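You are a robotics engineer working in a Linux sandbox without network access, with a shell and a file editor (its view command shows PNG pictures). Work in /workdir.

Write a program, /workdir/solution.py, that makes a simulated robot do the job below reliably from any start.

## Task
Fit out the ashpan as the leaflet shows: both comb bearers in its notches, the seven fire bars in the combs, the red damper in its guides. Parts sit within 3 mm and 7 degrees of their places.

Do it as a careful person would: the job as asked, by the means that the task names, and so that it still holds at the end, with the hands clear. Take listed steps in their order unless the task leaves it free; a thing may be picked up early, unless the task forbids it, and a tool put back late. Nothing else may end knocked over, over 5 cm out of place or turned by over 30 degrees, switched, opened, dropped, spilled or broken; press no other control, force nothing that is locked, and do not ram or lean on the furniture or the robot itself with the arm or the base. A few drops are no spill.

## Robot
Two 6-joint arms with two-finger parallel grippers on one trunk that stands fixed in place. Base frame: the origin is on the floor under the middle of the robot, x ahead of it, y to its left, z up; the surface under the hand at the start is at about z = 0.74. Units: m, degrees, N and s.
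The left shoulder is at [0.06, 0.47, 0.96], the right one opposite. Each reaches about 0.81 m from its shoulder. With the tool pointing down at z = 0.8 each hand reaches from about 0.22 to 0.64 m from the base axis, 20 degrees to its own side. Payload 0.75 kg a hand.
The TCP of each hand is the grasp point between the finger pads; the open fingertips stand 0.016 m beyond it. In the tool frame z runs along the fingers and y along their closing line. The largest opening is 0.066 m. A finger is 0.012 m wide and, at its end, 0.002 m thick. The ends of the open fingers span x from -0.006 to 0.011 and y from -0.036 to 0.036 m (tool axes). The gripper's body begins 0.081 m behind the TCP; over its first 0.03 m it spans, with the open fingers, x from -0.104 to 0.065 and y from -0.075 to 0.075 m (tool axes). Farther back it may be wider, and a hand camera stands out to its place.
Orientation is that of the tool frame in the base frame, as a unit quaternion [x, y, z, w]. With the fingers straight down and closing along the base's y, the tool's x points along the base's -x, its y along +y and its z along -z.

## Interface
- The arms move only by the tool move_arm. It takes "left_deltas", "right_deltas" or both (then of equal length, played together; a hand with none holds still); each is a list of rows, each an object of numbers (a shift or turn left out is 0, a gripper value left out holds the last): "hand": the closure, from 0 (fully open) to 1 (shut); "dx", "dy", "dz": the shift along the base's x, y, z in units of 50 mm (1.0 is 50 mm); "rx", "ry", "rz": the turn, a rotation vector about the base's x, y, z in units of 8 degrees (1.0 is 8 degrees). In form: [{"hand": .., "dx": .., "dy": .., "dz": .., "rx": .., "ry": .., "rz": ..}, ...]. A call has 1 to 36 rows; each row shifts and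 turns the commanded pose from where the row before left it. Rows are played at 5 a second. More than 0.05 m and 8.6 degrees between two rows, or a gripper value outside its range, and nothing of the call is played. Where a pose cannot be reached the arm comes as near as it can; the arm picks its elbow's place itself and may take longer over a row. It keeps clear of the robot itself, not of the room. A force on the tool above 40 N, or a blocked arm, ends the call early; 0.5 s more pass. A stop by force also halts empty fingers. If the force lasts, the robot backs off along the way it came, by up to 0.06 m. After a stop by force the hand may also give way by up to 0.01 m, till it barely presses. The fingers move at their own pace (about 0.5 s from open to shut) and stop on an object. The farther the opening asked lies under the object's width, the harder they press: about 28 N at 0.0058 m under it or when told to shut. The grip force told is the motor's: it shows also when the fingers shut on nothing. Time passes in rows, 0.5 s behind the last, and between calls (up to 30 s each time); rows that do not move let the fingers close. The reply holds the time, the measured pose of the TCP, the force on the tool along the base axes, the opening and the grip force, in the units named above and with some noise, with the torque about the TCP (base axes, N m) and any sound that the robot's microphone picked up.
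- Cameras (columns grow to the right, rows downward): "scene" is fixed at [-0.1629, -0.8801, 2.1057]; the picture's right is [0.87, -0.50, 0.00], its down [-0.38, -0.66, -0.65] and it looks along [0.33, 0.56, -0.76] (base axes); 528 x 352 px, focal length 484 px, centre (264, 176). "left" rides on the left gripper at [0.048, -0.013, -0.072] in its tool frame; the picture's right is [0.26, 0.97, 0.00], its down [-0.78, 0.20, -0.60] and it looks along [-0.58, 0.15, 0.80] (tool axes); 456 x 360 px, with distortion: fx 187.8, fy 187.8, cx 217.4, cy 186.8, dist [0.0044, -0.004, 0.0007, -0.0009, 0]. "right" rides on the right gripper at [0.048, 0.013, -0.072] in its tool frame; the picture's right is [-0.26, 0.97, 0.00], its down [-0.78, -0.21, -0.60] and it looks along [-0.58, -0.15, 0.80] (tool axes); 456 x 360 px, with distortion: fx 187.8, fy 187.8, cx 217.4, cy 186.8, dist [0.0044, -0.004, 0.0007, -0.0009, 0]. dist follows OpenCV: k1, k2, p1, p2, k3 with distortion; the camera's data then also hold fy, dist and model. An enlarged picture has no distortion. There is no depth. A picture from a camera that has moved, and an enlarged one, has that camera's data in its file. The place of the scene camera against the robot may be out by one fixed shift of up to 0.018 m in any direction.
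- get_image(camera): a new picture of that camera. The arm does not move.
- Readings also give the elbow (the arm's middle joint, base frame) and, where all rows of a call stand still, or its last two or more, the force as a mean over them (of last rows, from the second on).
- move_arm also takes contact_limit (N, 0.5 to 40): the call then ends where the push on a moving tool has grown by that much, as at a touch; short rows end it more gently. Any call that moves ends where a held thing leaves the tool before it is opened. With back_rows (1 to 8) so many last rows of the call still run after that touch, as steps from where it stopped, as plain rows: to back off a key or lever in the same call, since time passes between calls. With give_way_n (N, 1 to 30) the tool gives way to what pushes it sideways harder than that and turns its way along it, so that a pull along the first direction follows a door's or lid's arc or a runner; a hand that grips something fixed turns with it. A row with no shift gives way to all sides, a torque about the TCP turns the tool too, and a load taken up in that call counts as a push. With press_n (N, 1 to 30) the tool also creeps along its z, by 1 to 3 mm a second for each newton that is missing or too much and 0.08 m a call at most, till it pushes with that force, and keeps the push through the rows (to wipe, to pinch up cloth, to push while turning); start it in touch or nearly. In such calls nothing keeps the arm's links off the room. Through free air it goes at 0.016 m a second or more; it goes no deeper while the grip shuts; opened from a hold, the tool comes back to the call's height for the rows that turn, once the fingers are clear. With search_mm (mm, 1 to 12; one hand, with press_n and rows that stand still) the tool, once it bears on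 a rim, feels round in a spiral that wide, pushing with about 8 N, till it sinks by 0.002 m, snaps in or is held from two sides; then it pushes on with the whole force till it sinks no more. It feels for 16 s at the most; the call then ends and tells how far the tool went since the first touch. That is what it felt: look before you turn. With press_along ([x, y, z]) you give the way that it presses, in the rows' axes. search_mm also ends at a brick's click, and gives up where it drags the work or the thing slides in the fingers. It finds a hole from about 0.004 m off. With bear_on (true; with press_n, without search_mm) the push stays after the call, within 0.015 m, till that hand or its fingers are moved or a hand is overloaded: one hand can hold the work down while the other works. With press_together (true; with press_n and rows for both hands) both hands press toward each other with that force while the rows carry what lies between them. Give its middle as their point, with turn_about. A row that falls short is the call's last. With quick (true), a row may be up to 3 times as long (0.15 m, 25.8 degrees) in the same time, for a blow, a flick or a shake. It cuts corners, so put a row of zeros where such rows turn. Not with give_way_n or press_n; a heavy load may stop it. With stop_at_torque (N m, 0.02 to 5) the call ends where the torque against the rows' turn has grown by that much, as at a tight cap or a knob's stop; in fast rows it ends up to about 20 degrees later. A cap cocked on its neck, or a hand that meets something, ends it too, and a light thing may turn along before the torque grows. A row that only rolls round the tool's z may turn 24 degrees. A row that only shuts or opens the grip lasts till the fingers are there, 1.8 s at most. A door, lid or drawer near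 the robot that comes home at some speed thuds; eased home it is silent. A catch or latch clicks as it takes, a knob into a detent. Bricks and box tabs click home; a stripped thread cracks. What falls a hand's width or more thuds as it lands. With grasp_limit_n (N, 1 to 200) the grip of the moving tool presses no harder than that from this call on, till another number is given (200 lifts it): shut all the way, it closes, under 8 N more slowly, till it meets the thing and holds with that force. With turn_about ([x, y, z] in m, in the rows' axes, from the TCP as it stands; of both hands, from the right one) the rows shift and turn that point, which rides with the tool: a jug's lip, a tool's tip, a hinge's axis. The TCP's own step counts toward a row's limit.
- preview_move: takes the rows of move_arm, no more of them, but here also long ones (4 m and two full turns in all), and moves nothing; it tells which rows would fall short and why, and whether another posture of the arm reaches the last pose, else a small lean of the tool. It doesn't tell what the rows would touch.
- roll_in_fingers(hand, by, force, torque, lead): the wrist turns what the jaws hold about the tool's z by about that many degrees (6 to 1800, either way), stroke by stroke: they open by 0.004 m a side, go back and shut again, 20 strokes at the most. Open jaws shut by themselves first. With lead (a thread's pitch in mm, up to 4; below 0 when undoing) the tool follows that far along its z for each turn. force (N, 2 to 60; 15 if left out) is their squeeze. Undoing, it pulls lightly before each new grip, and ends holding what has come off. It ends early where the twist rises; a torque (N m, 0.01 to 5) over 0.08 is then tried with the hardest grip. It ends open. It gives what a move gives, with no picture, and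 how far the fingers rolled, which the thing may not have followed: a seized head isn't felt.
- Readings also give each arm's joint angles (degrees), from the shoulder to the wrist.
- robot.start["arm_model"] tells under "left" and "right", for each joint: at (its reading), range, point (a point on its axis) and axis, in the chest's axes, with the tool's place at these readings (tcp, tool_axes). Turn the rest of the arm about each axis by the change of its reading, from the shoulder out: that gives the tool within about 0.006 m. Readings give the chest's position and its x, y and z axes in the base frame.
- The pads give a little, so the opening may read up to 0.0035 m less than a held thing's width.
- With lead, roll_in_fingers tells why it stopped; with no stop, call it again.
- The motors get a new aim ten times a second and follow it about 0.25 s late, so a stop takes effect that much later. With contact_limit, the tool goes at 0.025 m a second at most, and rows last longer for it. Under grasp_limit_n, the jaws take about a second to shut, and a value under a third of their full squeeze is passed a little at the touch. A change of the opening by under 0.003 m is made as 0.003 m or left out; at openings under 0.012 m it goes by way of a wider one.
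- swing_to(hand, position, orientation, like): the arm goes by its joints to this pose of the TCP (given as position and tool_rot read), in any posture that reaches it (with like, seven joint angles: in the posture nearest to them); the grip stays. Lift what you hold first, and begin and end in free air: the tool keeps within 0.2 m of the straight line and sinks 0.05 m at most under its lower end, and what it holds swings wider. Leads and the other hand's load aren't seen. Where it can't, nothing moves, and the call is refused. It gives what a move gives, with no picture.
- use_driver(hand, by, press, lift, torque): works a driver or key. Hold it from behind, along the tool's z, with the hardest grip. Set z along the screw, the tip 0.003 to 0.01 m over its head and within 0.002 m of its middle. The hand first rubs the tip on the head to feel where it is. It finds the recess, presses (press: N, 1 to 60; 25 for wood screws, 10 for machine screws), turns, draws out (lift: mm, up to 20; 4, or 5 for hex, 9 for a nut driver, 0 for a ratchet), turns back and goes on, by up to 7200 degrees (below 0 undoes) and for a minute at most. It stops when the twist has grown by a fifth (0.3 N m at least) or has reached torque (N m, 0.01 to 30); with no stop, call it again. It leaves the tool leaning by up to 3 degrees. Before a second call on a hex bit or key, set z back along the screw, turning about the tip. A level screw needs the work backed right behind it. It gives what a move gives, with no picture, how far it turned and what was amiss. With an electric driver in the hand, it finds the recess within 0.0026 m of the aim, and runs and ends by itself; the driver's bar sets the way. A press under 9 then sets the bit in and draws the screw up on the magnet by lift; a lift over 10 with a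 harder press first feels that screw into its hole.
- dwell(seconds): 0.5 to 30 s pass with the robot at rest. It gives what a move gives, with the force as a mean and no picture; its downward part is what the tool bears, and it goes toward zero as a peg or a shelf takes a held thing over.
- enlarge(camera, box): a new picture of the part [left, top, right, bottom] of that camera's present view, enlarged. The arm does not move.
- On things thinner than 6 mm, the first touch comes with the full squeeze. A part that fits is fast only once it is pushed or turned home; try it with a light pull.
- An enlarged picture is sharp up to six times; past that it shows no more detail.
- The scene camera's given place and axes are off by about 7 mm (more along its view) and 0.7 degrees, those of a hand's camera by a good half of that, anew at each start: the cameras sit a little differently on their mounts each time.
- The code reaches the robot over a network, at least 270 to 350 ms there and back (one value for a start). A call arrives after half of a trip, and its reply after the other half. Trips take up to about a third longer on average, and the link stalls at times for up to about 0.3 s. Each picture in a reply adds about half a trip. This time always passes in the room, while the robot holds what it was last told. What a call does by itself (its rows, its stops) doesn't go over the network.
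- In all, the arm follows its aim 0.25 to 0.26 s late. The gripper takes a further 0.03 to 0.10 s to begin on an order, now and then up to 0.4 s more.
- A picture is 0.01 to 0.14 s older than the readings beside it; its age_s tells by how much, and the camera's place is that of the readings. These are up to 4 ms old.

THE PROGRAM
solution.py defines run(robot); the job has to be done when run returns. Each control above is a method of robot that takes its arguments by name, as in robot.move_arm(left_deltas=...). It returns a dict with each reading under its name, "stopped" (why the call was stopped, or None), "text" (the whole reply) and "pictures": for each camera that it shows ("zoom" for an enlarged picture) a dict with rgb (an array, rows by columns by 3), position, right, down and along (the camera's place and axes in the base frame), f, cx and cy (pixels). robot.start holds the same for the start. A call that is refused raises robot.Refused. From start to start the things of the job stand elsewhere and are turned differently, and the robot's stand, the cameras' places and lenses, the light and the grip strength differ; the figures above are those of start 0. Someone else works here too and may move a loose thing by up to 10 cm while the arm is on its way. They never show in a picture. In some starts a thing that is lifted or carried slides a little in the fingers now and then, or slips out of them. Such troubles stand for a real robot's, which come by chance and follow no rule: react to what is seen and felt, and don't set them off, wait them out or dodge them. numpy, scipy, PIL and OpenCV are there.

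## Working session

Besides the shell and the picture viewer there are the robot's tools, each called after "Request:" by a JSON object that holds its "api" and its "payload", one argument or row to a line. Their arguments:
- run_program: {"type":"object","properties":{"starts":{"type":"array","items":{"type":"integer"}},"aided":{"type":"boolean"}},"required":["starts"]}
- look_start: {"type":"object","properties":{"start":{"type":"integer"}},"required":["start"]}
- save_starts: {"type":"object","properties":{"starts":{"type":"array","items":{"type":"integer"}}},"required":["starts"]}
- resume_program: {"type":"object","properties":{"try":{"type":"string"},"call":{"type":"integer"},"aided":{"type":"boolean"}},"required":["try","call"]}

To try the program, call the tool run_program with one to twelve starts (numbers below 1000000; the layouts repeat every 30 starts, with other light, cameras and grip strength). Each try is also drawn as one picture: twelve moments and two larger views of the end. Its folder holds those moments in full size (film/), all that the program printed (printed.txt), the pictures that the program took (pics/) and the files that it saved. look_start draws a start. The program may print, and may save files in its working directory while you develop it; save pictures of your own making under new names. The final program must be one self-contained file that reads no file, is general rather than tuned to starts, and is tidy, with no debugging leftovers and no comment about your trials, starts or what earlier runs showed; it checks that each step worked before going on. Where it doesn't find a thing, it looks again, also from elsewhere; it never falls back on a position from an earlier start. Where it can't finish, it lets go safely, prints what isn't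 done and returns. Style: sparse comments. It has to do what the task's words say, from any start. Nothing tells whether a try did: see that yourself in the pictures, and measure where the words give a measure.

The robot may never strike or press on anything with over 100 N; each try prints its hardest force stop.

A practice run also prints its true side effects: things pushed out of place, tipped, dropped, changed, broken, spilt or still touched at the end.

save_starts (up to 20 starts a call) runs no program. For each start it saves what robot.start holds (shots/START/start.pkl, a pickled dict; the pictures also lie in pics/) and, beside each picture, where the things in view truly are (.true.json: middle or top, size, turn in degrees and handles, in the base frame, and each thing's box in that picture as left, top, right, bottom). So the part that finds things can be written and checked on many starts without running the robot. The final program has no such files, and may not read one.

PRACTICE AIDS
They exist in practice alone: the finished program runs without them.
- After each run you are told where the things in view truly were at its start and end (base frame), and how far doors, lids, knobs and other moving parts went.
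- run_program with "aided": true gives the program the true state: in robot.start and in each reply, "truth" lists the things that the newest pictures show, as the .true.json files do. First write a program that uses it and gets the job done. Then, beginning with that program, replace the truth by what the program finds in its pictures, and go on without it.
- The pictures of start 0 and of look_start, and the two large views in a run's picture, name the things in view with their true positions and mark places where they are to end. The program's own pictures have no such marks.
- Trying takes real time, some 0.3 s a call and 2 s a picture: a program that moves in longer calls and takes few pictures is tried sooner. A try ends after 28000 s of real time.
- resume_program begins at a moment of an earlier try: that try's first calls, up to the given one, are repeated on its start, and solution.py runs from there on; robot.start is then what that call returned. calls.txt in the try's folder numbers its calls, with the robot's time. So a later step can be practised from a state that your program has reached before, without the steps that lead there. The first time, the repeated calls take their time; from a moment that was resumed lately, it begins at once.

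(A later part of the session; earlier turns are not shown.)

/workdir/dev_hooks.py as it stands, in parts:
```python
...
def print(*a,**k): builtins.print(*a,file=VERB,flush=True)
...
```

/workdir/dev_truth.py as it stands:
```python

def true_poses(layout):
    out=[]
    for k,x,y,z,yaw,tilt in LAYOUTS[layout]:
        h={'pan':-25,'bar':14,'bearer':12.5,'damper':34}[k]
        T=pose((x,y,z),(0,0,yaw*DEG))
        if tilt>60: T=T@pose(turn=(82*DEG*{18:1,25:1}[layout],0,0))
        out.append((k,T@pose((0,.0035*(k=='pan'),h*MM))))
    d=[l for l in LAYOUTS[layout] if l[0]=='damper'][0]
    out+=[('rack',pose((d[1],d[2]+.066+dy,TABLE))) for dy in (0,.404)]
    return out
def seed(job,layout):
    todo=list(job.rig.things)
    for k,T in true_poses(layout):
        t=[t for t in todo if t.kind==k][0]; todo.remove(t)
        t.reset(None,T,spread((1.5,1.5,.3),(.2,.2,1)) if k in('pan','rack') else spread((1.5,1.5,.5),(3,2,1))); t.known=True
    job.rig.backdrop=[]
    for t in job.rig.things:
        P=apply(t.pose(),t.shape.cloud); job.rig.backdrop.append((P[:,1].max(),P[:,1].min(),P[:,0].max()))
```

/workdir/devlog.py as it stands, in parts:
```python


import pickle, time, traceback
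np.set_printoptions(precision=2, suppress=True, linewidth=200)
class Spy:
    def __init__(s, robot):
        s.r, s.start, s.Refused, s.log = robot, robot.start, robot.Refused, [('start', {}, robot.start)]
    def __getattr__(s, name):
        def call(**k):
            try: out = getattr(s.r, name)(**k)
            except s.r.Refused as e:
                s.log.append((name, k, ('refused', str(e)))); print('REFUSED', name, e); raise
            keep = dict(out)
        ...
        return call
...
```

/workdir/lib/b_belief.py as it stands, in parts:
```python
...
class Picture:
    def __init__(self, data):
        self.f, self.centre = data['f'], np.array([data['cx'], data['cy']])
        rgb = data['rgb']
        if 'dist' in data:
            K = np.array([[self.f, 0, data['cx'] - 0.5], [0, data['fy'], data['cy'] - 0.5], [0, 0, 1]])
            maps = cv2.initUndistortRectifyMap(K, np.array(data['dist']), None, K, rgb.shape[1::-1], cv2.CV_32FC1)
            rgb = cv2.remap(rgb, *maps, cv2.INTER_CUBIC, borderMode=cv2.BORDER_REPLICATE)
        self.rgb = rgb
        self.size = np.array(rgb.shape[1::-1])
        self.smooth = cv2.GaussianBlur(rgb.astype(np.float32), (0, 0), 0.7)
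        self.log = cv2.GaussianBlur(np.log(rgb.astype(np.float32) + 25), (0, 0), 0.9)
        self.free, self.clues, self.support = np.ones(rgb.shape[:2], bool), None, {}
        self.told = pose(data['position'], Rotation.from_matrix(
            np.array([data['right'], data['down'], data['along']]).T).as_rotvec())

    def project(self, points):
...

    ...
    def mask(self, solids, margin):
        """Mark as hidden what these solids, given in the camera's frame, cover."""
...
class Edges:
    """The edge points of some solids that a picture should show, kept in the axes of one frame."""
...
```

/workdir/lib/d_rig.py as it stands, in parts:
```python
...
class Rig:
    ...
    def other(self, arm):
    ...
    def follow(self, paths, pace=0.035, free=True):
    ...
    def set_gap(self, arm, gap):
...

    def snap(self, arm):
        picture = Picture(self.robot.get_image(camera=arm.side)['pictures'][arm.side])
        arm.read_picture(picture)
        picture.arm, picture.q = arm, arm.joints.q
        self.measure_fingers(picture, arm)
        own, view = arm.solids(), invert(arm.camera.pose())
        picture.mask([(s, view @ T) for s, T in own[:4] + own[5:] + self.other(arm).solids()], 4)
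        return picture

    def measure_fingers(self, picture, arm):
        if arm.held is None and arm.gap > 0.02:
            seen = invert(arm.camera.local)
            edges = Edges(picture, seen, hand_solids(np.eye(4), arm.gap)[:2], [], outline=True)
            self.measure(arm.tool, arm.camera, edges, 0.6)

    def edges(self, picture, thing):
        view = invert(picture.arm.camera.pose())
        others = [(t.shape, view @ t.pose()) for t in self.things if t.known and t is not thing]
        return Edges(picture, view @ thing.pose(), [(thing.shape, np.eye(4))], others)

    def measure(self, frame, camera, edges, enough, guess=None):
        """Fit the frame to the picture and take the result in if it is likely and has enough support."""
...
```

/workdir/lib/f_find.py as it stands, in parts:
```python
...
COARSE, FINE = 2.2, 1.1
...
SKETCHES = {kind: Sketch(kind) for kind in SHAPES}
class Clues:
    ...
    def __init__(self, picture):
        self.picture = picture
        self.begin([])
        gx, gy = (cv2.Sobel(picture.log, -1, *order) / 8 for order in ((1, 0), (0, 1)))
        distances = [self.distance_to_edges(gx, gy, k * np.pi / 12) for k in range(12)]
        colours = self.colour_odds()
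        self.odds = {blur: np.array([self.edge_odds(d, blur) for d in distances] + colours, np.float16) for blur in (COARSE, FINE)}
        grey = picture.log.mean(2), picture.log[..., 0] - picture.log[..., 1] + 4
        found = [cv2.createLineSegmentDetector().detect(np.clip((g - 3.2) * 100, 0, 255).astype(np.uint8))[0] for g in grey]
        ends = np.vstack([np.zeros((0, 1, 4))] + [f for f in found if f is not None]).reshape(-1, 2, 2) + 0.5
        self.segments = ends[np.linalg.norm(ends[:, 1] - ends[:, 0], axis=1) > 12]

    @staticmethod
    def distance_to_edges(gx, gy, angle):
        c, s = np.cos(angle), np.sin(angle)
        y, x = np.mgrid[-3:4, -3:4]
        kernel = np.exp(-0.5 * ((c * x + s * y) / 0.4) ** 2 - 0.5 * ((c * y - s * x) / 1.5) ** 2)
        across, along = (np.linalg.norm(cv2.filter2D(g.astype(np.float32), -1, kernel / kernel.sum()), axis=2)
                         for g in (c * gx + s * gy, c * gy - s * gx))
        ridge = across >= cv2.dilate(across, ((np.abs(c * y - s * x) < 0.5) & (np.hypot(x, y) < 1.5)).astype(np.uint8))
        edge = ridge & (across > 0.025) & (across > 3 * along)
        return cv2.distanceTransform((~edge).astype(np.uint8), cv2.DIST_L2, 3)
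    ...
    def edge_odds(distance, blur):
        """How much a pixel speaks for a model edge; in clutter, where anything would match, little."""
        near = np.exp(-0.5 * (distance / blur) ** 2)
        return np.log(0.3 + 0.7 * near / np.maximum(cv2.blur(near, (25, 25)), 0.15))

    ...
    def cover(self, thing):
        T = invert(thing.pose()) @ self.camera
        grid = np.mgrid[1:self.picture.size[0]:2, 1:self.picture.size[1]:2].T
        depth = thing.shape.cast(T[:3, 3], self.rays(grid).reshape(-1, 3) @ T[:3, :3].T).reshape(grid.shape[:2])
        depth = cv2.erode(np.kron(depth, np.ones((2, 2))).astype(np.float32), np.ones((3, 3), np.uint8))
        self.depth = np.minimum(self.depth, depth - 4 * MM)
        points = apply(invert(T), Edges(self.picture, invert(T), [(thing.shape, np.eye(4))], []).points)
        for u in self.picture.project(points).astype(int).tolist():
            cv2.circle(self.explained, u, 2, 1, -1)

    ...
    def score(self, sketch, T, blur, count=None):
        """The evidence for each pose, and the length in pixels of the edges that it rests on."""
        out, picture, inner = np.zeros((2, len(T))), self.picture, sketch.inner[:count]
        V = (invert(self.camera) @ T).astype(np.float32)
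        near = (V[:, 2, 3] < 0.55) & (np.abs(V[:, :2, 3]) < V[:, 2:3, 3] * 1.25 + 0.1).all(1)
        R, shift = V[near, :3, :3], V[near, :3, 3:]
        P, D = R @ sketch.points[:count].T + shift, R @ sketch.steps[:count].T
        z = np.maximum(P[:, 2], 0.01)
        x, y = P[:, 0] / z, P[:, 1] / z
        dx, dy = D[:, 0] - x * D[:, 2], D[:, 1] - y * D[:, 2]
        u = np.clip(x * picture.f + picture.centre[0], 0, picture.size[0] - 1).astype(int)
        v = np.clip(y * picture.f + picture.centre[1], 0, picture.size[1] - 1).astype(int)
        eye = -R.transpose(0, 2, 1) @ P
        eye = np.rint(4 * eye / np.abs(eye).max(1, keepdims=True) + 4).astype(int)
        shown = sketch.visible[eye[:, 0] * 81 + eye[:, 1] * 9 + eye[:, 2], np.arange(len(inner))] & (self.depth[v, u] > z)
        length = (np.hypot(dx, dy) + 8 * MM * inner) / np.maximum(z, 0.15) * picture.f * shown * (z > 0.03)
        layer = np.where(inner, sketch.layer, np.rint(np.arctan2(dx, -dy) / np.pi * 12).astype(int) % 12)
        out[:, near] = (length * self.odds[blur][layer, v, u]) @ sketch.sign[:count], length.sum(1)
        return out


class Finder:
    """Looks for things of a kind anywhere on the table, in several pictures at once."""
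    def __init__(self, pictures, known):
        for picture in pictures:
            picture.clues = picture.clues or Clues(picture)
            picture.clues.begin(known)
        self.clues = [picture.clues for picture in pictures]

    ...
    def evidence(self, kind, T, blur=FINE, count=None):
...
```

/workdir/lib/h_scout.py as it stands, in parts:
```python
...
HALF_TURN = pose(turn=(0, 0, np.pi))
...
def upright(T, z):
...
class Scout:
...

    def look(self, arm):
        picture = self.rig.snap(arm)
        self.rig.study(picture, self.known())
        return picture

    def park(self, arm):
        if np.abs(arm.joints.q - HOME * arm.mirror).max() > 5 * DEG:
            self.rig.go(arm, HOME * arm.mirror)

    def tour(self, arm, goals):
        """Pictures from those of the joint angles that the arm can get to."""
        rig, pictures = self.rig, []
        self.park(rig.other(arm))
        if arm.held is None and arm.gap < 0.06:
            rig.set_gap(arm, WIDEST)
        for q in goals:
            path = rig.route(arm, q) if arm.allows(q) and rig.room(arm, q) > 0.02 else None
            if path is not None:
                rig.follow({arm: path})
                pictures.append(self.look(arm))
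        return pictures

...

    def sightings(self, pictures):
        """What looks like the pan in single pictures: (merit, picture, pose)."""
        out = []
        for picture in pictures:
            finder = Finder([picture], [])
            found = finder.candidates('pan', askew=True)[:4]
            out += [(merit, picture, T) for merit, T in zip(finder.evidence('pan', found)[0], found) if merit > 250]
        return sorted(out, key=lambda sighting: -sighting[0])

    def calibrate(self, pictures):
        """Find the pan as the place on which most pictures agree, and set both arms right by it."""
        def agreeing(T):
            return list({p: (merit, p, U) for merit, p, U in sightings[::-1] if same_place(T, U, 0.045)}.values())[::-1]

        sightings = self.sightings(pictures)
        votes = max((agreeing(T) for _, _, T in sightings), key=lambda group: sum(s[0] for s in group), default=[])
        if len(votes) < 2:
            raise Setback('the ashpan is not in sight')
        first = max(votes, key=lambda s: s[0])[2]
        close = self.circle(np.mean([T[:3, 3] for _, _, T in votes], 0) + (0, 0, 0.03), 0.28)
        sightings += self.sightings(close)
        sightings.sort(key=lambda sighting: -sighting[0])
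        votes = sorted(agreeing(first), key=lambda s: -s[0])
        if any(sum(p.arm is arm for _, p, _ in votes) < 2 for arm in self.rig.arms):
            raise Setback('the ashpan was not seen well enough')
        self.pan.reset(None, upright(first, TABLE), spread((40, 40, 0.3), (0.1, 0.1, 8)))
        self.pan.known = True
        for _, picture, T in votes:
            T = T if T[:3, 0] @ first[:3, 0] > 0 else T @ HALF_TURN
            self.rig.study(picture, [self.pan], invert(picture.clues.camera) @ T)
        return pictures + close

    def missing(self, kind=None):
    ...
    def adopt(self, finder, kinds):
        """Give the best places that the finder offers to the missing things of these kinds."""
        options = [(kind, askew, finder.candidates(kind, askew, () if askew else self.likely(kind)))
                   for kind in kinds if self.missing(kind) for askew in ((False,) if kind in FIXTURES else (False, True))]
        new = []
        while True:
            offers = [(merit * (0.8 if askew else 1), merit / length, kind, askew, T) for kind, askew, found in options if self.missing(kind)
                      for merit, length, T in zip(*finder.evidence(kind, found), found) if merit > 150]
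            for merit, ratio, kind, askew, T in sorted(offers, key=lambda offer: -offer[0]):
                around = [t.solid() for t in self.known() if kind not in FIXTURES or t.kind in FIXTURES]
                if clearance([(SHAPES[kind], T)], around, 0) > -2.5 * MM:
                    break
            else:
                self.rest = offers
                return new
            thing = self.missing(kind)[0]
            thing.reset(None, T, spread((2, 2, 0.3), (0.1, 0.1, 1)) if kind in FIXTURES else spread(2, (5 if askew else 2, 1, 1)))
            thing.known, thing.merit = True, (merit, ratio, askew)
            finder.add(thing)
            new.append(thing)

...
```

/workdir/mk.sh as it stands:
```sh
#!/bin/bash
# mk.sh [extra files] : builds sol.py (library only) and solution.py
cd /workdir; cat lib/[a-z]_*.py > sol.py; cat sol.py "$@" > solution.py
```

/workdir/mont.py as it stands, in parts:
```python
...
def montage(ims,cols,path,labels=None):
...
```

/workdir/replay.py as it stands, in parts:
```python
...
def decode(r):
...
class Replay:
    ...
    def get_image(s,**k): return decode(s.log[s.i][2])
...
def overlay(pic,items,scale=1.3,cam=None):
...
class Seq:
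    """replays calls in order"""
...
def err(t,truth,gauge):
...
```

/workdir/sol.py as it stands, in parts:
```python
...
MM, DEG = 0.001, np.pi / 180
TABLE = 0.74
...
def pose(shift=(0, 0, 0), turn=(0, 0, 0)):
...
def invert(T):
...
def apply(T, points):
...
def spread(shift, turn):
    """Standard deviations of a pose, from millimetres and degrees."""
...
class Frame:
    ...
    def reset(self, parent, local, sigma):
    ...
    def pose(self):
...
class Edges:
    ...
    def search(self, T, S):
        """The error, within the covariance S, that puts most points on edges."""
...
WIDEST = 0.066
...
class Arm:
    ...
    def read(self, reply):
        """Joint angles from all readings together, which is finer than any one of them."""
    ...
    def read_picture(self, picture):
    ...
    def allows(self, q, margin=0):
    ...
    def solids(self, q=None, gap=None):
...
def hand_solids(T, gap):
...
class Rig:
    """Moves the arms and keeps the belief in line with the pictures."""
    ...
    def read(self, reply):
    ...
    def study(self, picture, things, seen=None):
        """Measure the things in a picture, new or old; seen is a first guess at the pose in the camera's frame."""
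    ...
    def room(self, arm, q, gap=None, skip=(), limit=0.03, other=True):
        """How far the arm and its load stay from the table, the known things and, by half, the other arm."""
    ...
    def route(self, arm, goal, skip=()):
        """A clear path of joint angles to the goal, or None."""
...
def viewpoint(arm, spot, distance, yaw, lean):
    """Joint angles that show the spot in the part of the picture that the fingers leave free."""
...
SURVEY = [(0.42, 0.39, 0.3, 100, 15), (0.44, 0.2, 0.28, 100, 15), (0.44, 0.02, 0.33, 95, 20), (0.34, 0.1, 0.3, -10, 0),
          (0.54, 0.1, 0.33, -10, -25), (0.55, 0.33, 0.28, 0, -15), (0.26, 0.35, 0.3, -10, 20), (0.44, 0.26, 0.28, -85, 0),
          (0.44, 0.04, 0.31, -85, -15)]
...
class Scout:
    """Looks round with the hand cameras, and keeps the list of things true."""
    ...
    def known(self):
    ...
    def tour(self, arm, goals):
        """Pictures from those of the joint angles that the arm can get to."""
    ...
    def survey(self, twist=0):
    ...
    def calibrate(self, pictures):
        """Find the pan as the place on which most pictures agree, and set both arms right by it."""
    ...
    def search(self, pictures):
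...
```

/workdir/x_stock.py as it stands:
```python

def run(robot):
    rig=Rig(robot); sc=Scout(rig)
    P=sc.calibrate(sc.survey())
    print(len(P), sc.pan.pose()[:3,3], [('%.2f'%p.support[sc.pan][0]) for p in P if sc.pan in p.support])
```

View /workdir/runs/016_start3/film.png

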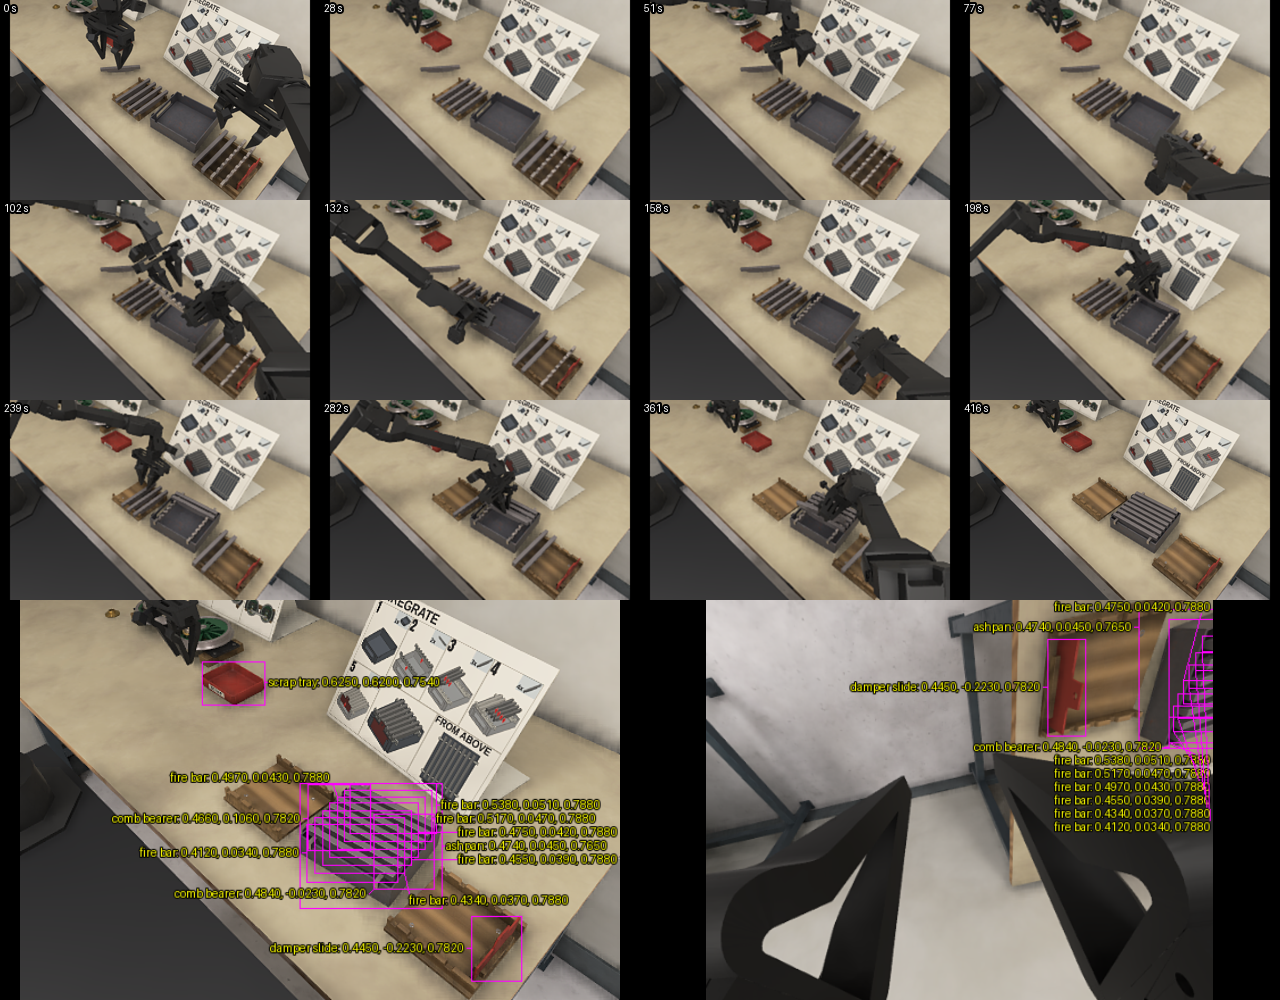

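```bash
cd /workdir && python - <<'E'
import re
p='lib/f_find.py'; s=open(p).read()
s=s.replace("""        out[:, near] = (length * self.odds[blur][layer, v, u]) @ sketch.sign[:count], length.sum(1)
""","""        gain = self.odds[blur][layer, v, u] * sketch.sign[:count]
        out[:, near] = (length * np.where(sketch.sign[:count] < 0, np.minimum(gain - 1, 0), gain)).sum(1), length.sum(1)
""")
open(p,'w').write(s)
p='lib/h_scout.py'; s=open(p).read()
s=s.replace("""        return pictures + close
""","""        ways = np.array([self.pan.pose(), self.pan.pose() @ HALF_TURN])
        way = ways[Finder(pictures + close, []).evidence('pan', ways)[0].argmax()]
        self.pan.reset(None, upright(way, TABLE), spread((4, 4, 0.3), (0.1, 0.1, 2)))
        for picture in close + pictures:
            self.rig.study(picture, [self.pan])
        return pictures + close
""")
s=s.replace("spread(2, (5 if askew else 2, 1, 1))","spread(2, (4 if askew else 1.5, 1, 1))")
open(p,'w').write(s)
E
./mk.sh; python t_find.py 017_start30 017_start31 017_start38 017_start40 2>&1 | cut -c1-150
```

```text
017_start30 12.3 16.3 flip False [7618. 6336.] missing []
   rack 2562 0.47 0 [ 0.1 -1.3  0.4 -0.   0.1  0.1] n 16 sup 0.50
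   rack 2419 0.51 0 [-0.3  0.9 -0.1  0.   0.   0.1] n 15 sup 0.56
   bearer 1876 0.28 0 [-0.2  0.1 -0.   0.4 -0.2  0. ] n 12 sup 0.59
   bearer 1777 0.28 0 [ 0.1 -0.2 -0.  -0.3  0.   0.1] n 13 sup 0.57
   bar 2785 0.49 0 [-0.2 -0.2 -0.4 -1.1 -0.2  0. ] n 14 sup 0.84
   bar 2604 0.40 0 [-0.1  0.   0.3  9.2 -0.  -0. ] n 15 sup 0.68
   bar 2576 0.42 0 [-0.1  0.1  0.2 -1.1 -0.   0.1] n 13 sup 0.78
   bar 2346 0.41 0 [-0.2  0.4 -0.5  1.5  0.  -0.1] n 12 sup 0.79
   bar 2132 0.40 0 [-0.4  0.2 -0.6  0.6 -0.   0. ] n 12 sup 0.82
   bar 2076 0.40 0 [-0.3  0.2 -0.4  2.   0.1  0. ] n 12 sup 0.79
   bar 1469 0.44 0 [-0.1 -0.4 -0.8 -0.3  2.   0.1] n 9 sup 0.82
   damper 1701 0.37 0 [ 0.1 -0.1  0.  -0.4  0.1  0.1] n 13 sup 0.63
   false bar False [('361 0.07', [0.38, -0.05, 0.77]), ('330 0.20', [0.4, -0.14, 0.78])]
   false bar True [('516 0.16', [0.18, -0.06, 0.77]), ('438 0.08', [0.38, -0.05, 0.77])]
   false bearer False [('88 0.20', [0.66, -0.65, 0.76]), ('82 0.20', [0.66, -0.66, 0.77])]
   false bearer True [('584 0.15', [0.17, 0.08, 0.77]), ('312 0.07', [0.17, 0.09, 0.75])]
   false damper False [('504 0.24', [0.56, 0.58, 0.74]), ('491 0.22', [0.57, 0.58, 0.74])]
   false damper True [('503 0.23', [0.57, 0.58, 0.74]), ('418 0.19', [0.57, 0.58, 0.75])]
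   false rack False [('260 0.32', [0.41, -0.2, 0.74]), ('199 0.27', [0.39, 0.2, 0.74])]
017_start31 11.5 21.7 flip False [8570. 6537.] missing []
   rack 2686 0.51 0 [ 0.4 -1.8 -0.9  0.2  0.  -0.2] n 13 sup 0.52
   rack 2138 0.46 0 [-0.1 -0.1  0.3 -0.2  0.1 -0. ] n 16 sup 0.59
   bearer 2510 0.37 0 [ 0.  -0.5 -0.2 -0.2  0.2 -0. ] n 12 sup 0.59
   bearer 2108 0.32 0 [-0.1 -0.7 -0.1  0.1  0.1  0. ] n 14 sup 0.56
   bar 3008 0.48 0 [-0.  -0.6  0.1  0.2 -0.  -0.1] n 15 sup 0.85
   bar 2761 0.50 0 [ 0.1  0.6 -0.   0.3  0.  -0.1] n 12 sup 0.86
   bar 2408 0.45 0 [-0.3  0.1 -0.4 -1.5 -0.2  0.1] n 12 sup 0.81
   bar 2351 0.45 0 [ 0.3 -0.4 -0.2  1.2  0.1 -0.1] n 11 sup 0.84
   bar 2308 0.45 0 [ 0.3 -0.3 -0.3  0.5 -0.1 -0.1] n 12 sup 0.81
   bar 2250 0.48 0 [ 0.2 -0.5 -0.3  0.9 -0.  -0.1] n 11 sup 0.84
   bar 611 0.36 0 [ 0.1 -0.4 -0.5  0.1  1.8 -0.7] n 3 sup 0.73
   damper 1568 0.36 0 [-0.8 -0.2  1.1  6.   1.8  0. ] n 12 sup 0.50
   false bar False [('484 0.16', [0.27, 0.03, 0.77]), ('440 0.14', [0.28, 0.02, 0.77])]
   false bar True [('505 0.19', [0.27, 0.02, 0.77]), ('505 0.12', [0.28, 0.02, 0.74])]
   false bearer False [('197 0.22', [0.19, 0.38, 0.74]), ('162 0.19', [0.18, 0.39, 0.74])]
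   false bearer True [('363 0.12', [0.66, 0.25, 0.78]), ('254 0.30', [0.19, 0.37, 0.75])]
   false damper False [('260 0.13', [0.51, 0.64, 0.74]), ('210 0.10', [0.52, 0.64, 0.74])]
   false damper True [('222 0.11', [0.51, 0.64, 0.75]), ('184 0.14', [0.45, 0.63, 0.81])]
   false rack False [('274 0.31', [0.33, 0.26, 0.74]), ('88 0.28', [0.35, -0.15, 0.74])]
017_start38 8.0 10.0 flip False [8339. 5138.] missing []
   rack 3056 0.44 0 [ 1.   0.8  0.8  0.1 -0.2 -0.2] n 16 sup 0.53
   rack 2184 0.48 0 [ 0.3  0.8 -0.1 -0.1 -0.  -0.1] n 13 sup 0.54
   bearer 994 0.18 0 [ 0.6  0.9  0.5  0.5 -0.3 -0. ] n 12 sup 0.50
   bearer 180 0.14 1 [  74.8  159.8  -48.  -175.    34.8    1.6] n 7 sup 0.44
   bar 2217 0.45 0 [ 0.6  0.8  0.4 -0.4 -0.1  0. ] n 12 sup 0.81
   bar 2096 0.45 0 [ 0.2 -0.1  0.3 -0.9 -0.3 -0. ] n 12 sup 0.84
   bar 2088 0.45 0 [-0.2 -0.1  0.5  2.   0.3  0. ] n 11 sup 0.81
   bar 1955 0.50 0 [ 0.   0.1  0.   0.1  0.2 -0. ] n 10 sup 0.81
   bar 1824 0.40 0 [ 0.3  0.8  0.7 -2.6  2.1 -0.1] n 11 sup 0.83
   bar 1745 0.39 0 [-0.3  0.1  0.3  0.6  0.2 -0.1] n 12 sup 0.78
   bar 1184 0.40 0 [-0.7  1.  -0.6  0.8 -2.5  0.2] n 9 sup 0.79
   damper 926 0.32 0 [-1.1 -1.   1.9  2.7  0.6 -1. ] n 8 sup 0.60
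   false bar False [('201 0.45', [0.2, 0.7, 0.84]), ('136 0.34', [0.61, -0.69, 0.78])]
   false bar True [('199 0.47', [0.19, 0.7, 0.83]), ('182 0.43', [0.19, 0.69, 0.83])]
   false bearer False [('51 0.16', [0.66, -0.7, 0.79]), ('34 0.10', [0.65, -0.67, 0.8])]
   false bearer True [('188 0.42', [0.62, -0.7, 0.76]), ('182 0.40', [0.59, -0.65, 0.8])]
   false damper False [('179 0.17', [0.62, 0.63, 0.74]), ('171 0.17', [0.63, 0.63, 0.74])]
   false damper True [('166 0.29', [0.69, 0.6, 0.75]), ('163 0.17', [0.63, 0.61, 0.77])]
   false rack False [('152 0.29', [0.44, -0.15, 0.74]), ('90 0.13', [0.44, -0.15, 0.74])]
017_start40 9.2 13.4 flip False [7210. 3915.] missing []
   rack 2517 0.64 0 [ 1.8 -0.7 -0.   0.   0.   0.4] n 14 sup 0.57
   rack 1952 0.38 0 [-1.   0.3 -0.3 -0.1  0.   0.5] n 16 sup 0.49
   bearer 1982 0.30 0 [ 1.  -0.4 -0.3 -0.2  0.   0.5] n 12 sup 0.57
   bearer 661 0.14 1 [-1.2  0.5 -0.4 -1.  -0.   0.4] n 12 sup 0.50
   bar 2755 0.44 0 [-1.9  0.8  0.2  1.2  0.1  0.4] n 12 sup 0.88
   bar 2616 0.42 0 [-1.8  0.8  0.3  1.3 -0.2  0.3] n 12 sup 0.81
   bar 2469 0.43 0 [-1.5  0.7  0.4  1.6 -0.1  0.5] n 13 sup 0.83
   bar 2443 0.45 0 [-2.1  0.7  0.4  1.3  0.1  0.4] n 12 sup 0.82
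   bar 2400 0.43 0 [-1.6  0.7  0.3  1.  -0.4  0.3] n 13 sup 0.81
   bar 2349 0.36 0 [ 0.4 -0.2 -0.1  1.1 -0.2  0.4] n 14 sup 0.81
   bar 1833 0.32 0 [-0.6  0.2 -0.2 -0.8  0.1  0.4] n 14 sup 0.83
   damper 898 0.21 0 [ 1.4 -0.9 -0.7  1.4  0.2  0.1] n 10 sup 0.61
   false bar False [('489 0.11', [0.23, 0.04, 0.78]), ('397 0.08', [0.23, 0.04, 0.75])]
   false bar True [('343 0.21', [0.16, -0.38, 0.77]), ('314 0.32', [0.15, -0.38, 0.82])]
   false bearer False [('174 0.07', [0.39, 0.07, 0.76]), ('40 0.15', [0.79, 0.67, 0.77])]
   false bearer True [('154 0.52', [0.77, 0.63, 0.78]), ('152 0.54', [0.76, 0.63, 0.78])]
   false damper False [('220 0.11', [0.54, 0.6, 0.75]), ('178 0.09', [0.54, 0.61, 0.74])]
   false damper True [('237 0.12', [0.54, 0.6, 0.74]), ('199 0.16', [0.48, 0.6, 0.81])]
   false rack False [('206 0.33', [0.33, -0.17, 0.74]), ('200 0.54', [0.33, -0.17, 0.74])]
```

```bash
cd /workdir && sed -i 's/np.minimum(gain - 1, 0)/np.minimum(gain, 0)/' lib/f_find.py && ./mk.sh && cat > t_find3.py <<'E'
from replay import *
run=sys.argv[1]; idx=int(sys.argv[2])
R=Seq(run); rig=Rig(R); sc=Scout(rig)
P=sc.calibrate(sc.survey()); sc.search(P)
truth=true_poses(int(run.split('start')[1])%30); Tp=[T for k,T in truth if k=='pan'][0]
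gauge=sc.pan.pose()@invert(Tp)
for t in sc.known()[1:]: print('  ',t.kind,'%.0f %.2f %d'%t.merit,err(t,truth,gauge).round(1))
k,T=truth[idx]; T=gauge@T
f=Finder(P,[t for t in sc.known() if t.kind!=k])
sc_=[c.score(SKETCHES[k],T[None],FINE)[:,0] for c in f.clues]; print(np.array(sc_).round().T)
o=np.argsort([-s[1] for s in sc_])[:6]
montage([overlay(P[i],[(k,T,(255,0,255))],1.3) for i in o],3,'v/a.png',o)
E
python t_find3.py 017_start38 1
```

```text
   rack 3031 0.44 0 [ 0.9  0.8  0.8  0.1 -0.3 -0.1]
   rack 2202 0.48 0 [-0.3  2.6 -0.2 -0.1  0.  -0.1]
   bearer 1123 0.21 0 [-0.6 -0.9  0.4 -0.1  0.2  0. ]
   bearer 286 0.13 1 [-347.3 -352.   -46.5  -98.9  -77.9   46.3]
   bar 2203 0.47 0 [-0.2 -0.1  0.5  2.   0.3  0.1]
   bar 2202 0.44 0 [ 0.5  0.8  0.3 -0.4 -0.1  0. ]
   bar 2113 0.46 0 [ 0.2 -0.   0.3 -0.9 -0.2 -0. ]
   bar 2027 0.52 0 [ 0.  -0.   0.1  0.1  0.2 -0. ]
   bar 1852 0.40 0 [ 0.3  0.8  0.7 -2.6  2.1 -0.1]
   bar 1752 0.39 0 [-0.2  0.1  0.3  0.7  0.2 -0. ]
   bar 1211 0.41 0 [-0.5  1.  -0.4  0.7 -2.5  0.2]
   damper 858 0.29 0 [ 0.8  1.   2.1 -2.7 -1.  -0.9]
[[  0. 192.  -1. -30.  37. 133.  62.  97.   0.   0.   0.   0.   0.  17.   0.   0.   0.  30. -33.  53.]
 [  7. 755.  54.  99. 463. 546. 525. 686.   0.   0.   0.   0.   0. 238.   0.   0.   0. 193. 211. 417.]]
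```

View /workdir/v/a.png

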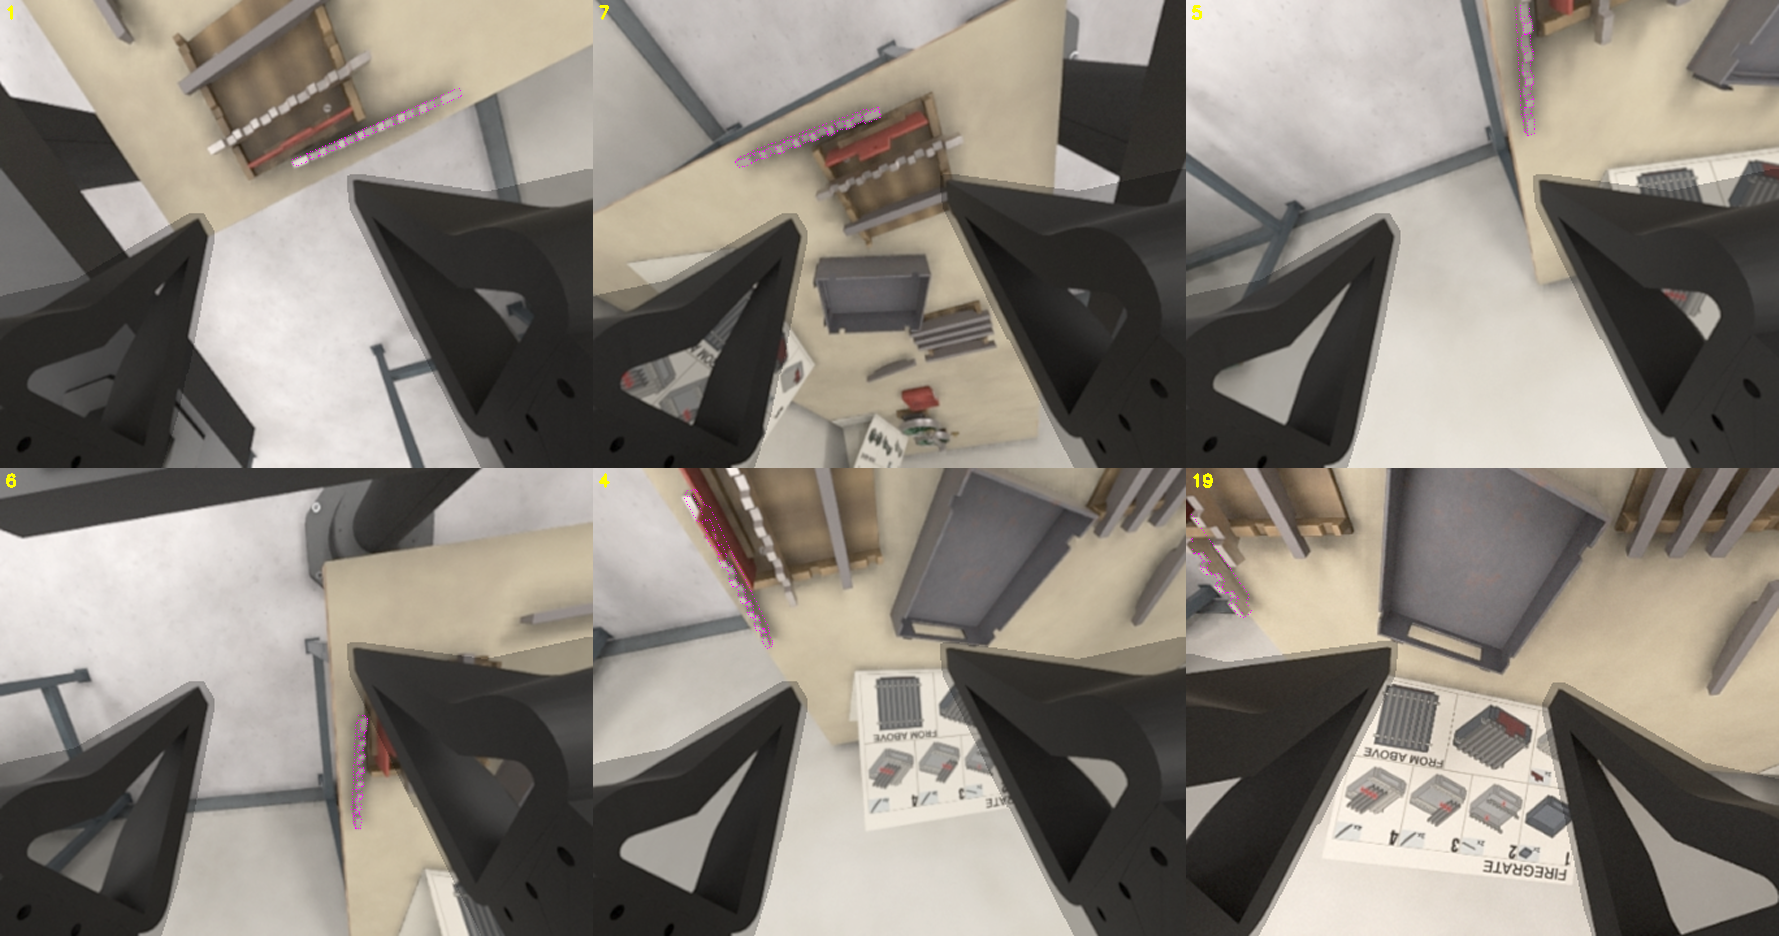

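```bash
cd /workdir && cat > x_zoom.py <<'E'

def run(robot):
    rig=Rig(robot); sc=Scout(rig); arm=rig.arms[1]
    x, y, distance, yaw, lean = SURVEY[1]
    sc.tour(arm,[viewpoint(arm, np.array([x, y * arm.sign, TABLE + 0.03]), distance, (yaw) * arm.sign * DEG, lean * DEG)])
    for box in ([0,0,456,360],[0,0,456,200],[70,0,390,180],[114,0,342,180],[170,60,290,150]):
        t=time.time(); r=robot.enlarge(camera='right',box=box); p=r['pictures']['zoom']
        print(box,p['rgb'].shape,{k:v for k,v in p.items() if k!='rgb'},time.time()-t,r.get('time'),list(r)[:30])
    p=robot.get_image(camera='right')['pictures']['right']; print({k:v for k,v in p.items() if k!='rgb'})
E
./mk.sh x_zoom.py devlog.py
```

```text
(no output)
```

Request:
{"api": "run_program", "payload": {
  "starts": [38]
}}

```text
start 38: the program ran to its end; ended at 13 s after 11 calls; force stops 0; side effects: none; picture: runs/018_start38/film.png
truly, at the start (base frame, m): ashpan middle [0.556, 0.036, 0.765], turned 68.0 degrees; comb bearer middle [0.516, -0.25, 0.752], turned -5.0 degrees; comb bearer middle [0.445, -0.19, 0.775], turned 0.0 degrees; fire bar middle [0.445, 0.313, 0.764], turned 0.0 degrees; fire bar middle [0.639, 0.359, 0.754], turned 20.0 degrees; fire bar middle [0.445, 0.247, 0.764], turned 0.0 degrees; fire bar middle [0.445, 0.214, 0.764], turned 0.0 degrees; fire bar middle [0.445, 0.181, 0.764], turned 0.0 degrees; fire bar middle [0.326, 0.031, 0.754], turned -87.0 degrees; fire bar middle [0.445, -0.124, 0.764], turned 0.0 degrees; damper slide middle [0.445, -0.223, 0.782], turned 0.0 degrees
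truly, at the end (base frame, m): ashpan middle [0.556, 0.036, 0.765], turned 68.0 degrees; comb bearer middle [0.516, -0.25, 0.752], turned -5.0 degrees; comb bearer middle [0.445, -0.19, 0.775], turned 0.0 degrees; fire bar middle [0.445, 0.313, 0.764], turned 0.0 degrees; fire bar middle [0.639, 0.359, 0.754], turned 20.0 degrees; fire bar middle [0.445, 0.247, 0.764], turned 0.0 degrees; fire bar middle [0.445, 0.214, 0.764], turned 0.0 degrees; fire bar middle [0.445, 0.181, 0.764], turned 0.0 degrees; fire bar middle [0.326, 0.031, 0.754], turned -87.0 degrees; fire bar middle [0.445, -0.124, 0.764], turned 0.0 degrees; damper slide middle [0.445, -0.223, 0.782], turned 0.0 degrees; scrap tray middle [0.625, 0.62, 0.754], turned -90.0 degrees
[0, 0, 456, 360] (360, 456, 3) {'position': array([ 0.44, -0.24,  1.05]), 'right': array([ 0.91, -0.41, -0.06]), 'down': array([-0.36, -0.86,  0.37]), 'along': array([-0.21, -0.32, -0.93]), 'f': 184.1, 'cx': 215.8, 'cy': 187.4, 'age_s': 0.026} 1.358236312866211 None ['stopped', 'text', '0.98 times; it has an f, cx and cy of its own', 'pictures']
[0, 0, 456, 200] (360, 456, 3) {'position': array([ 0.44, -0.24,  1.05]), 'right': array([ 0.91, -0.41, -0.06]), 'down': array([-0.36, -0.86,  0.37]), 'along': array([-0.21, -0.32, -0.93]), 'f': 184.6, 'cx': 215.7, 'cy': 191.6, 'age_s': 0.05} 1.259547472000122 None ['stopped', 'text', '0.98 times; it has an f, cx and cy of its own', 'pictures']
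[70, 0, 390, 180] (360, 456, 3) {'position': array([ 0.44, -0.24,  1.05]), 'right': array([ 0.91, -0.41, -0.06]), 'down': array([-0.36, -0.86,  0.37]), 'along': array([-0.21, -0.32, -0.93]), 'f': 265.9, 'cx': 208.9, 'cy': 276.1, 'age_s': 0.037} 1.3511333465576172 None ['stopped', 'text', '1.42 times; it has an f, cx and cy of its own', 'pictures']
[114, 0, 342, 180] (360, 456, 3) {'position': array([ 0.44, -0.24,  1.05]), 'right': array([ 0.91, -0.41, -0.06]), 'down': array([-0.36, -0.86,  0.37]), 'along': array([-0.21, -0.32, -0.93]), 'f': 373.0, 'cx': 205.9, 'cy': 373.1, 'age_s': 0.028} 1.3413031101226807 None ['stopped', 'text', '1.99 times; it has an f, cx and cy of its own', 'pictures']
[170, 60, 290, 150] (360, 456, 3) {'position': array([ 0.44, -0.24,  1.05]), 'right': array([ 0.91, -0.41, -0.06]), 'down': array([-0.36, -0.86,  0.37]), 'along': array([-0.21, -0.32, -0.93]), 'f': 713.3, 'cx': 179.8, 'cy': 490.7, 'age_s': 0.032} 1.163379192352295 None ['stopped', 'text', '3.80 times; it has an f, cx and cy of its own', 'pictures']
{'position': array([ 0.44, -0.24,  1.05]), 'right': array([ 0.91, -0.41, -0.06]), 'down': array([-0.36, -0.86,  0.37]), 'along': array([-0.21, -0.32, -0.93]), 'f': 187.8, 'cx': 217.4, 'cy': 186.8, 'fy': 187.8, 'dist': array([ 0., -0.,  0., -0.,  0.]), 'model': 'radial', 'age_s': 0.047}
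```

```bash
cd /workdir && python - <<'E'
from replay import *
R=Seq('018_start38')
L=[decode(r)['pictures'] for n,k,r in R.log[1:] if isinstance(r,dict) and r.get('pictures')]
ims=[list(p.values())[0]['rgb'] for p in L]
full=ims[-1]
montage([cv2.resize(full[0:180,114:342],None,fx=4,fy=4,interpolation=cv2.INTER_CUBIC),cv2.resize(ims[4],None,fx=2,fy=2,interpolation=cv2.INTER_CUBIC)],2,'v/a.png')
E
```

```text
(no output)
```

View /workdir/v/a.png

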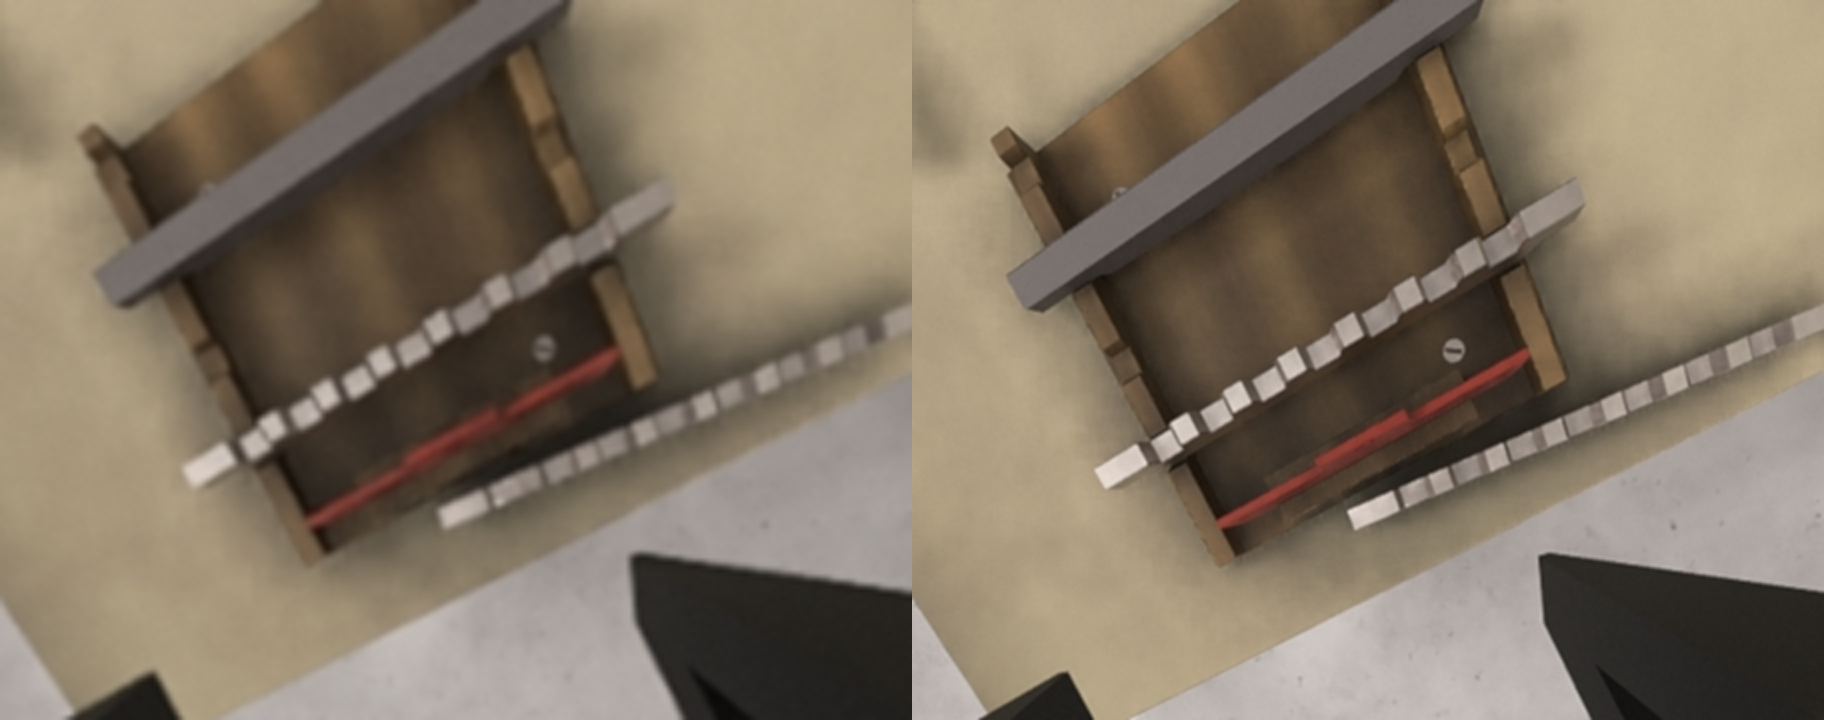

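```bash
cd /workdir && python - <<'E'
p='lib/b_belief.py'; s=open(p).read()
s=s.replace("""        self.f, self.centre = data['f'], np.array([data['cx'], data['cy']])
""","""        self.f, self.centre = data['f'], np.array([data['cx'], data['cy']])
        self.zoom = round(self.f / 188)
""")
open(p,'w').write(s)
p='lib/d_rig.py'; s=open(p).read()
old=s[s.index("    def snap(self, arm):"):s.index("    def measure_fingers")]
new='''    def snap(self, arm, centre=None):
        """A picture from the hand; with a centre, the part round that pixel enlarged twice."""
        if centre is None:
            picture = Picture(self.robot.get_image(camera=arm.side)['pictures'][arm.side])
        else:
            left, top = np.clip(centre - (114, 90), 0, (228, 180)).astype(int).tolist()
            picture = Picture(self.robot.enlarge(camera=arm.side, box=[left, top, left + 228, top + 180])['pictures']['zoom'])
        arm.read_picture(picture)
        picture.arm, picture.q = arm, arm.joints.q
        if centre is None and arm.held is None and arm.gap > 0.02:
            fingers = Edges(picture, invert(arm.camera.local), hand_solids(np.eye(4), arm.gap)[:2], [], outline=True)
            self.measure(arm.tool, arm.camera, fingers, 0.6)
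        own, view = arm.solids(), invert(arm.camera.pose())
        picture.mask([(s, view @ T) for s, T in own[:4] + own[5:] + self.other(arm).solids()], 4 * picture.zoom)
        return picture

'''
s=s.replace(old,new)
old=s[s.index("    def measure_fingers"):s.index("    def edges(self")]
s=s.replace(old,'')
open(p,'w').write(s)
p='lib/f_find.py'; s=open(p).read()
s=s.replace("""        self.odds = {blur: np.array([self.edge_odds(d, blur) for d in distances] + colours, np.float16) for blur in (COARSE, FINE)}
""","""        self.odds = {blur: (40 * np.array([self.edge_odds(d, blur * picture.zoom ** 0.7) for d in distances] + colours)).astype(np.int8)
                     for blur in (COARSE, FINE)}
""")
s=s.replace("self.odds[blur][layer, v, u] * sketch.sign[:count]","self.odds[blur][layer, v, u] * sketch.sign[:count] / 40")
s=s.replace("""    @staticmethod
    def edge_odds(distance, blur):""","""    def edge_odds(self, distance, blur):""")
s=s.replace("cv2.blur(near, (25, 25))","cv2.blur(near, (25 * self.picture.zoom,) * 2)")
s=s.replace("cv2.circle(self.explained, u, 2, 1, -1)","cv2.circle(self.explained, u, 1 + self.picture.zoom, 1, -1)")
open(p,'w').write(s)
p='lib/h_scout.py'; s=open(p).read()
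old=s[s.index("    def look(self, arm):"):s.index("    def park(")]
new='''    def look(self, arm, spot=None):
        """A picture, and an enlarged one of the spot; everything known that they show is measured."""
        pictures = [self.rig.snap(arm)]
        self.rig.study(pictures[0], self.known())
        if spot is not None:
            pictures.append(self.rig.snap(arm, pictures[0].project(apply(invert(arm.camera.pose()), spot))))
            self.rig.study(pictures[1], self.known())
        return pictures

'''
s=s.replace(old,new)
old=s[s.index("    def tour("):s.index("    def sightings(")]
new='''    def tour(self, arm, views):
        """Pictures from those of the views (spot, distance, yaw, lean) that the arm can get to."""
        rig, pictures = self.rig, []
        self.park(rig.other(arm))
        if arm.held is None and arm.gap < 0.06:
            rig.set_gap(arm, WIDEST)
        for spot, distance, yaw, lean in views:
            q = viewpoint(arm, spot, distance, yaw * arm.sign * DEG, lean * DEG)
            path = rig.route(arm, q) if arm.allows(q) and rig.room(arm, q) > 0.02 else None
            if path is not None:
                rig.follow({arm: path})
                pictures += self.look(arm, spot)
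        return pictures

    def survey(self, twist=0):
        return [picture for arm in self.rig.arms[::-1] for picture in self.tour(arm, [
            (np.array([x, y * arm.sign, TABLE + 0.03]), distance, yaw + twist, lean) for x, y, distance, yaw, lean in SURVEY])]

    def circle(self, spot, distance):
        """Pictures of a spot from several sides."""
        views = [(spot, distance, yaw, lean) for yaw, lean in ((-75, -25), (-15, -20), (80, 20))]
        return [picture for arm in self.rig.arms for picture in self.tour(arm, views)]

'''
s=s.replace(old,new)
s=s.replace("""        for picture in pictures:
            finder = Finder([picture], [])
""","""        for picture in pictures[::2]:
            finder = Finder([picture], [])
""")
open(p,'w').write(s)
E
./mk.sh x_stock.py devlog.py
```

```text
(no output)
```

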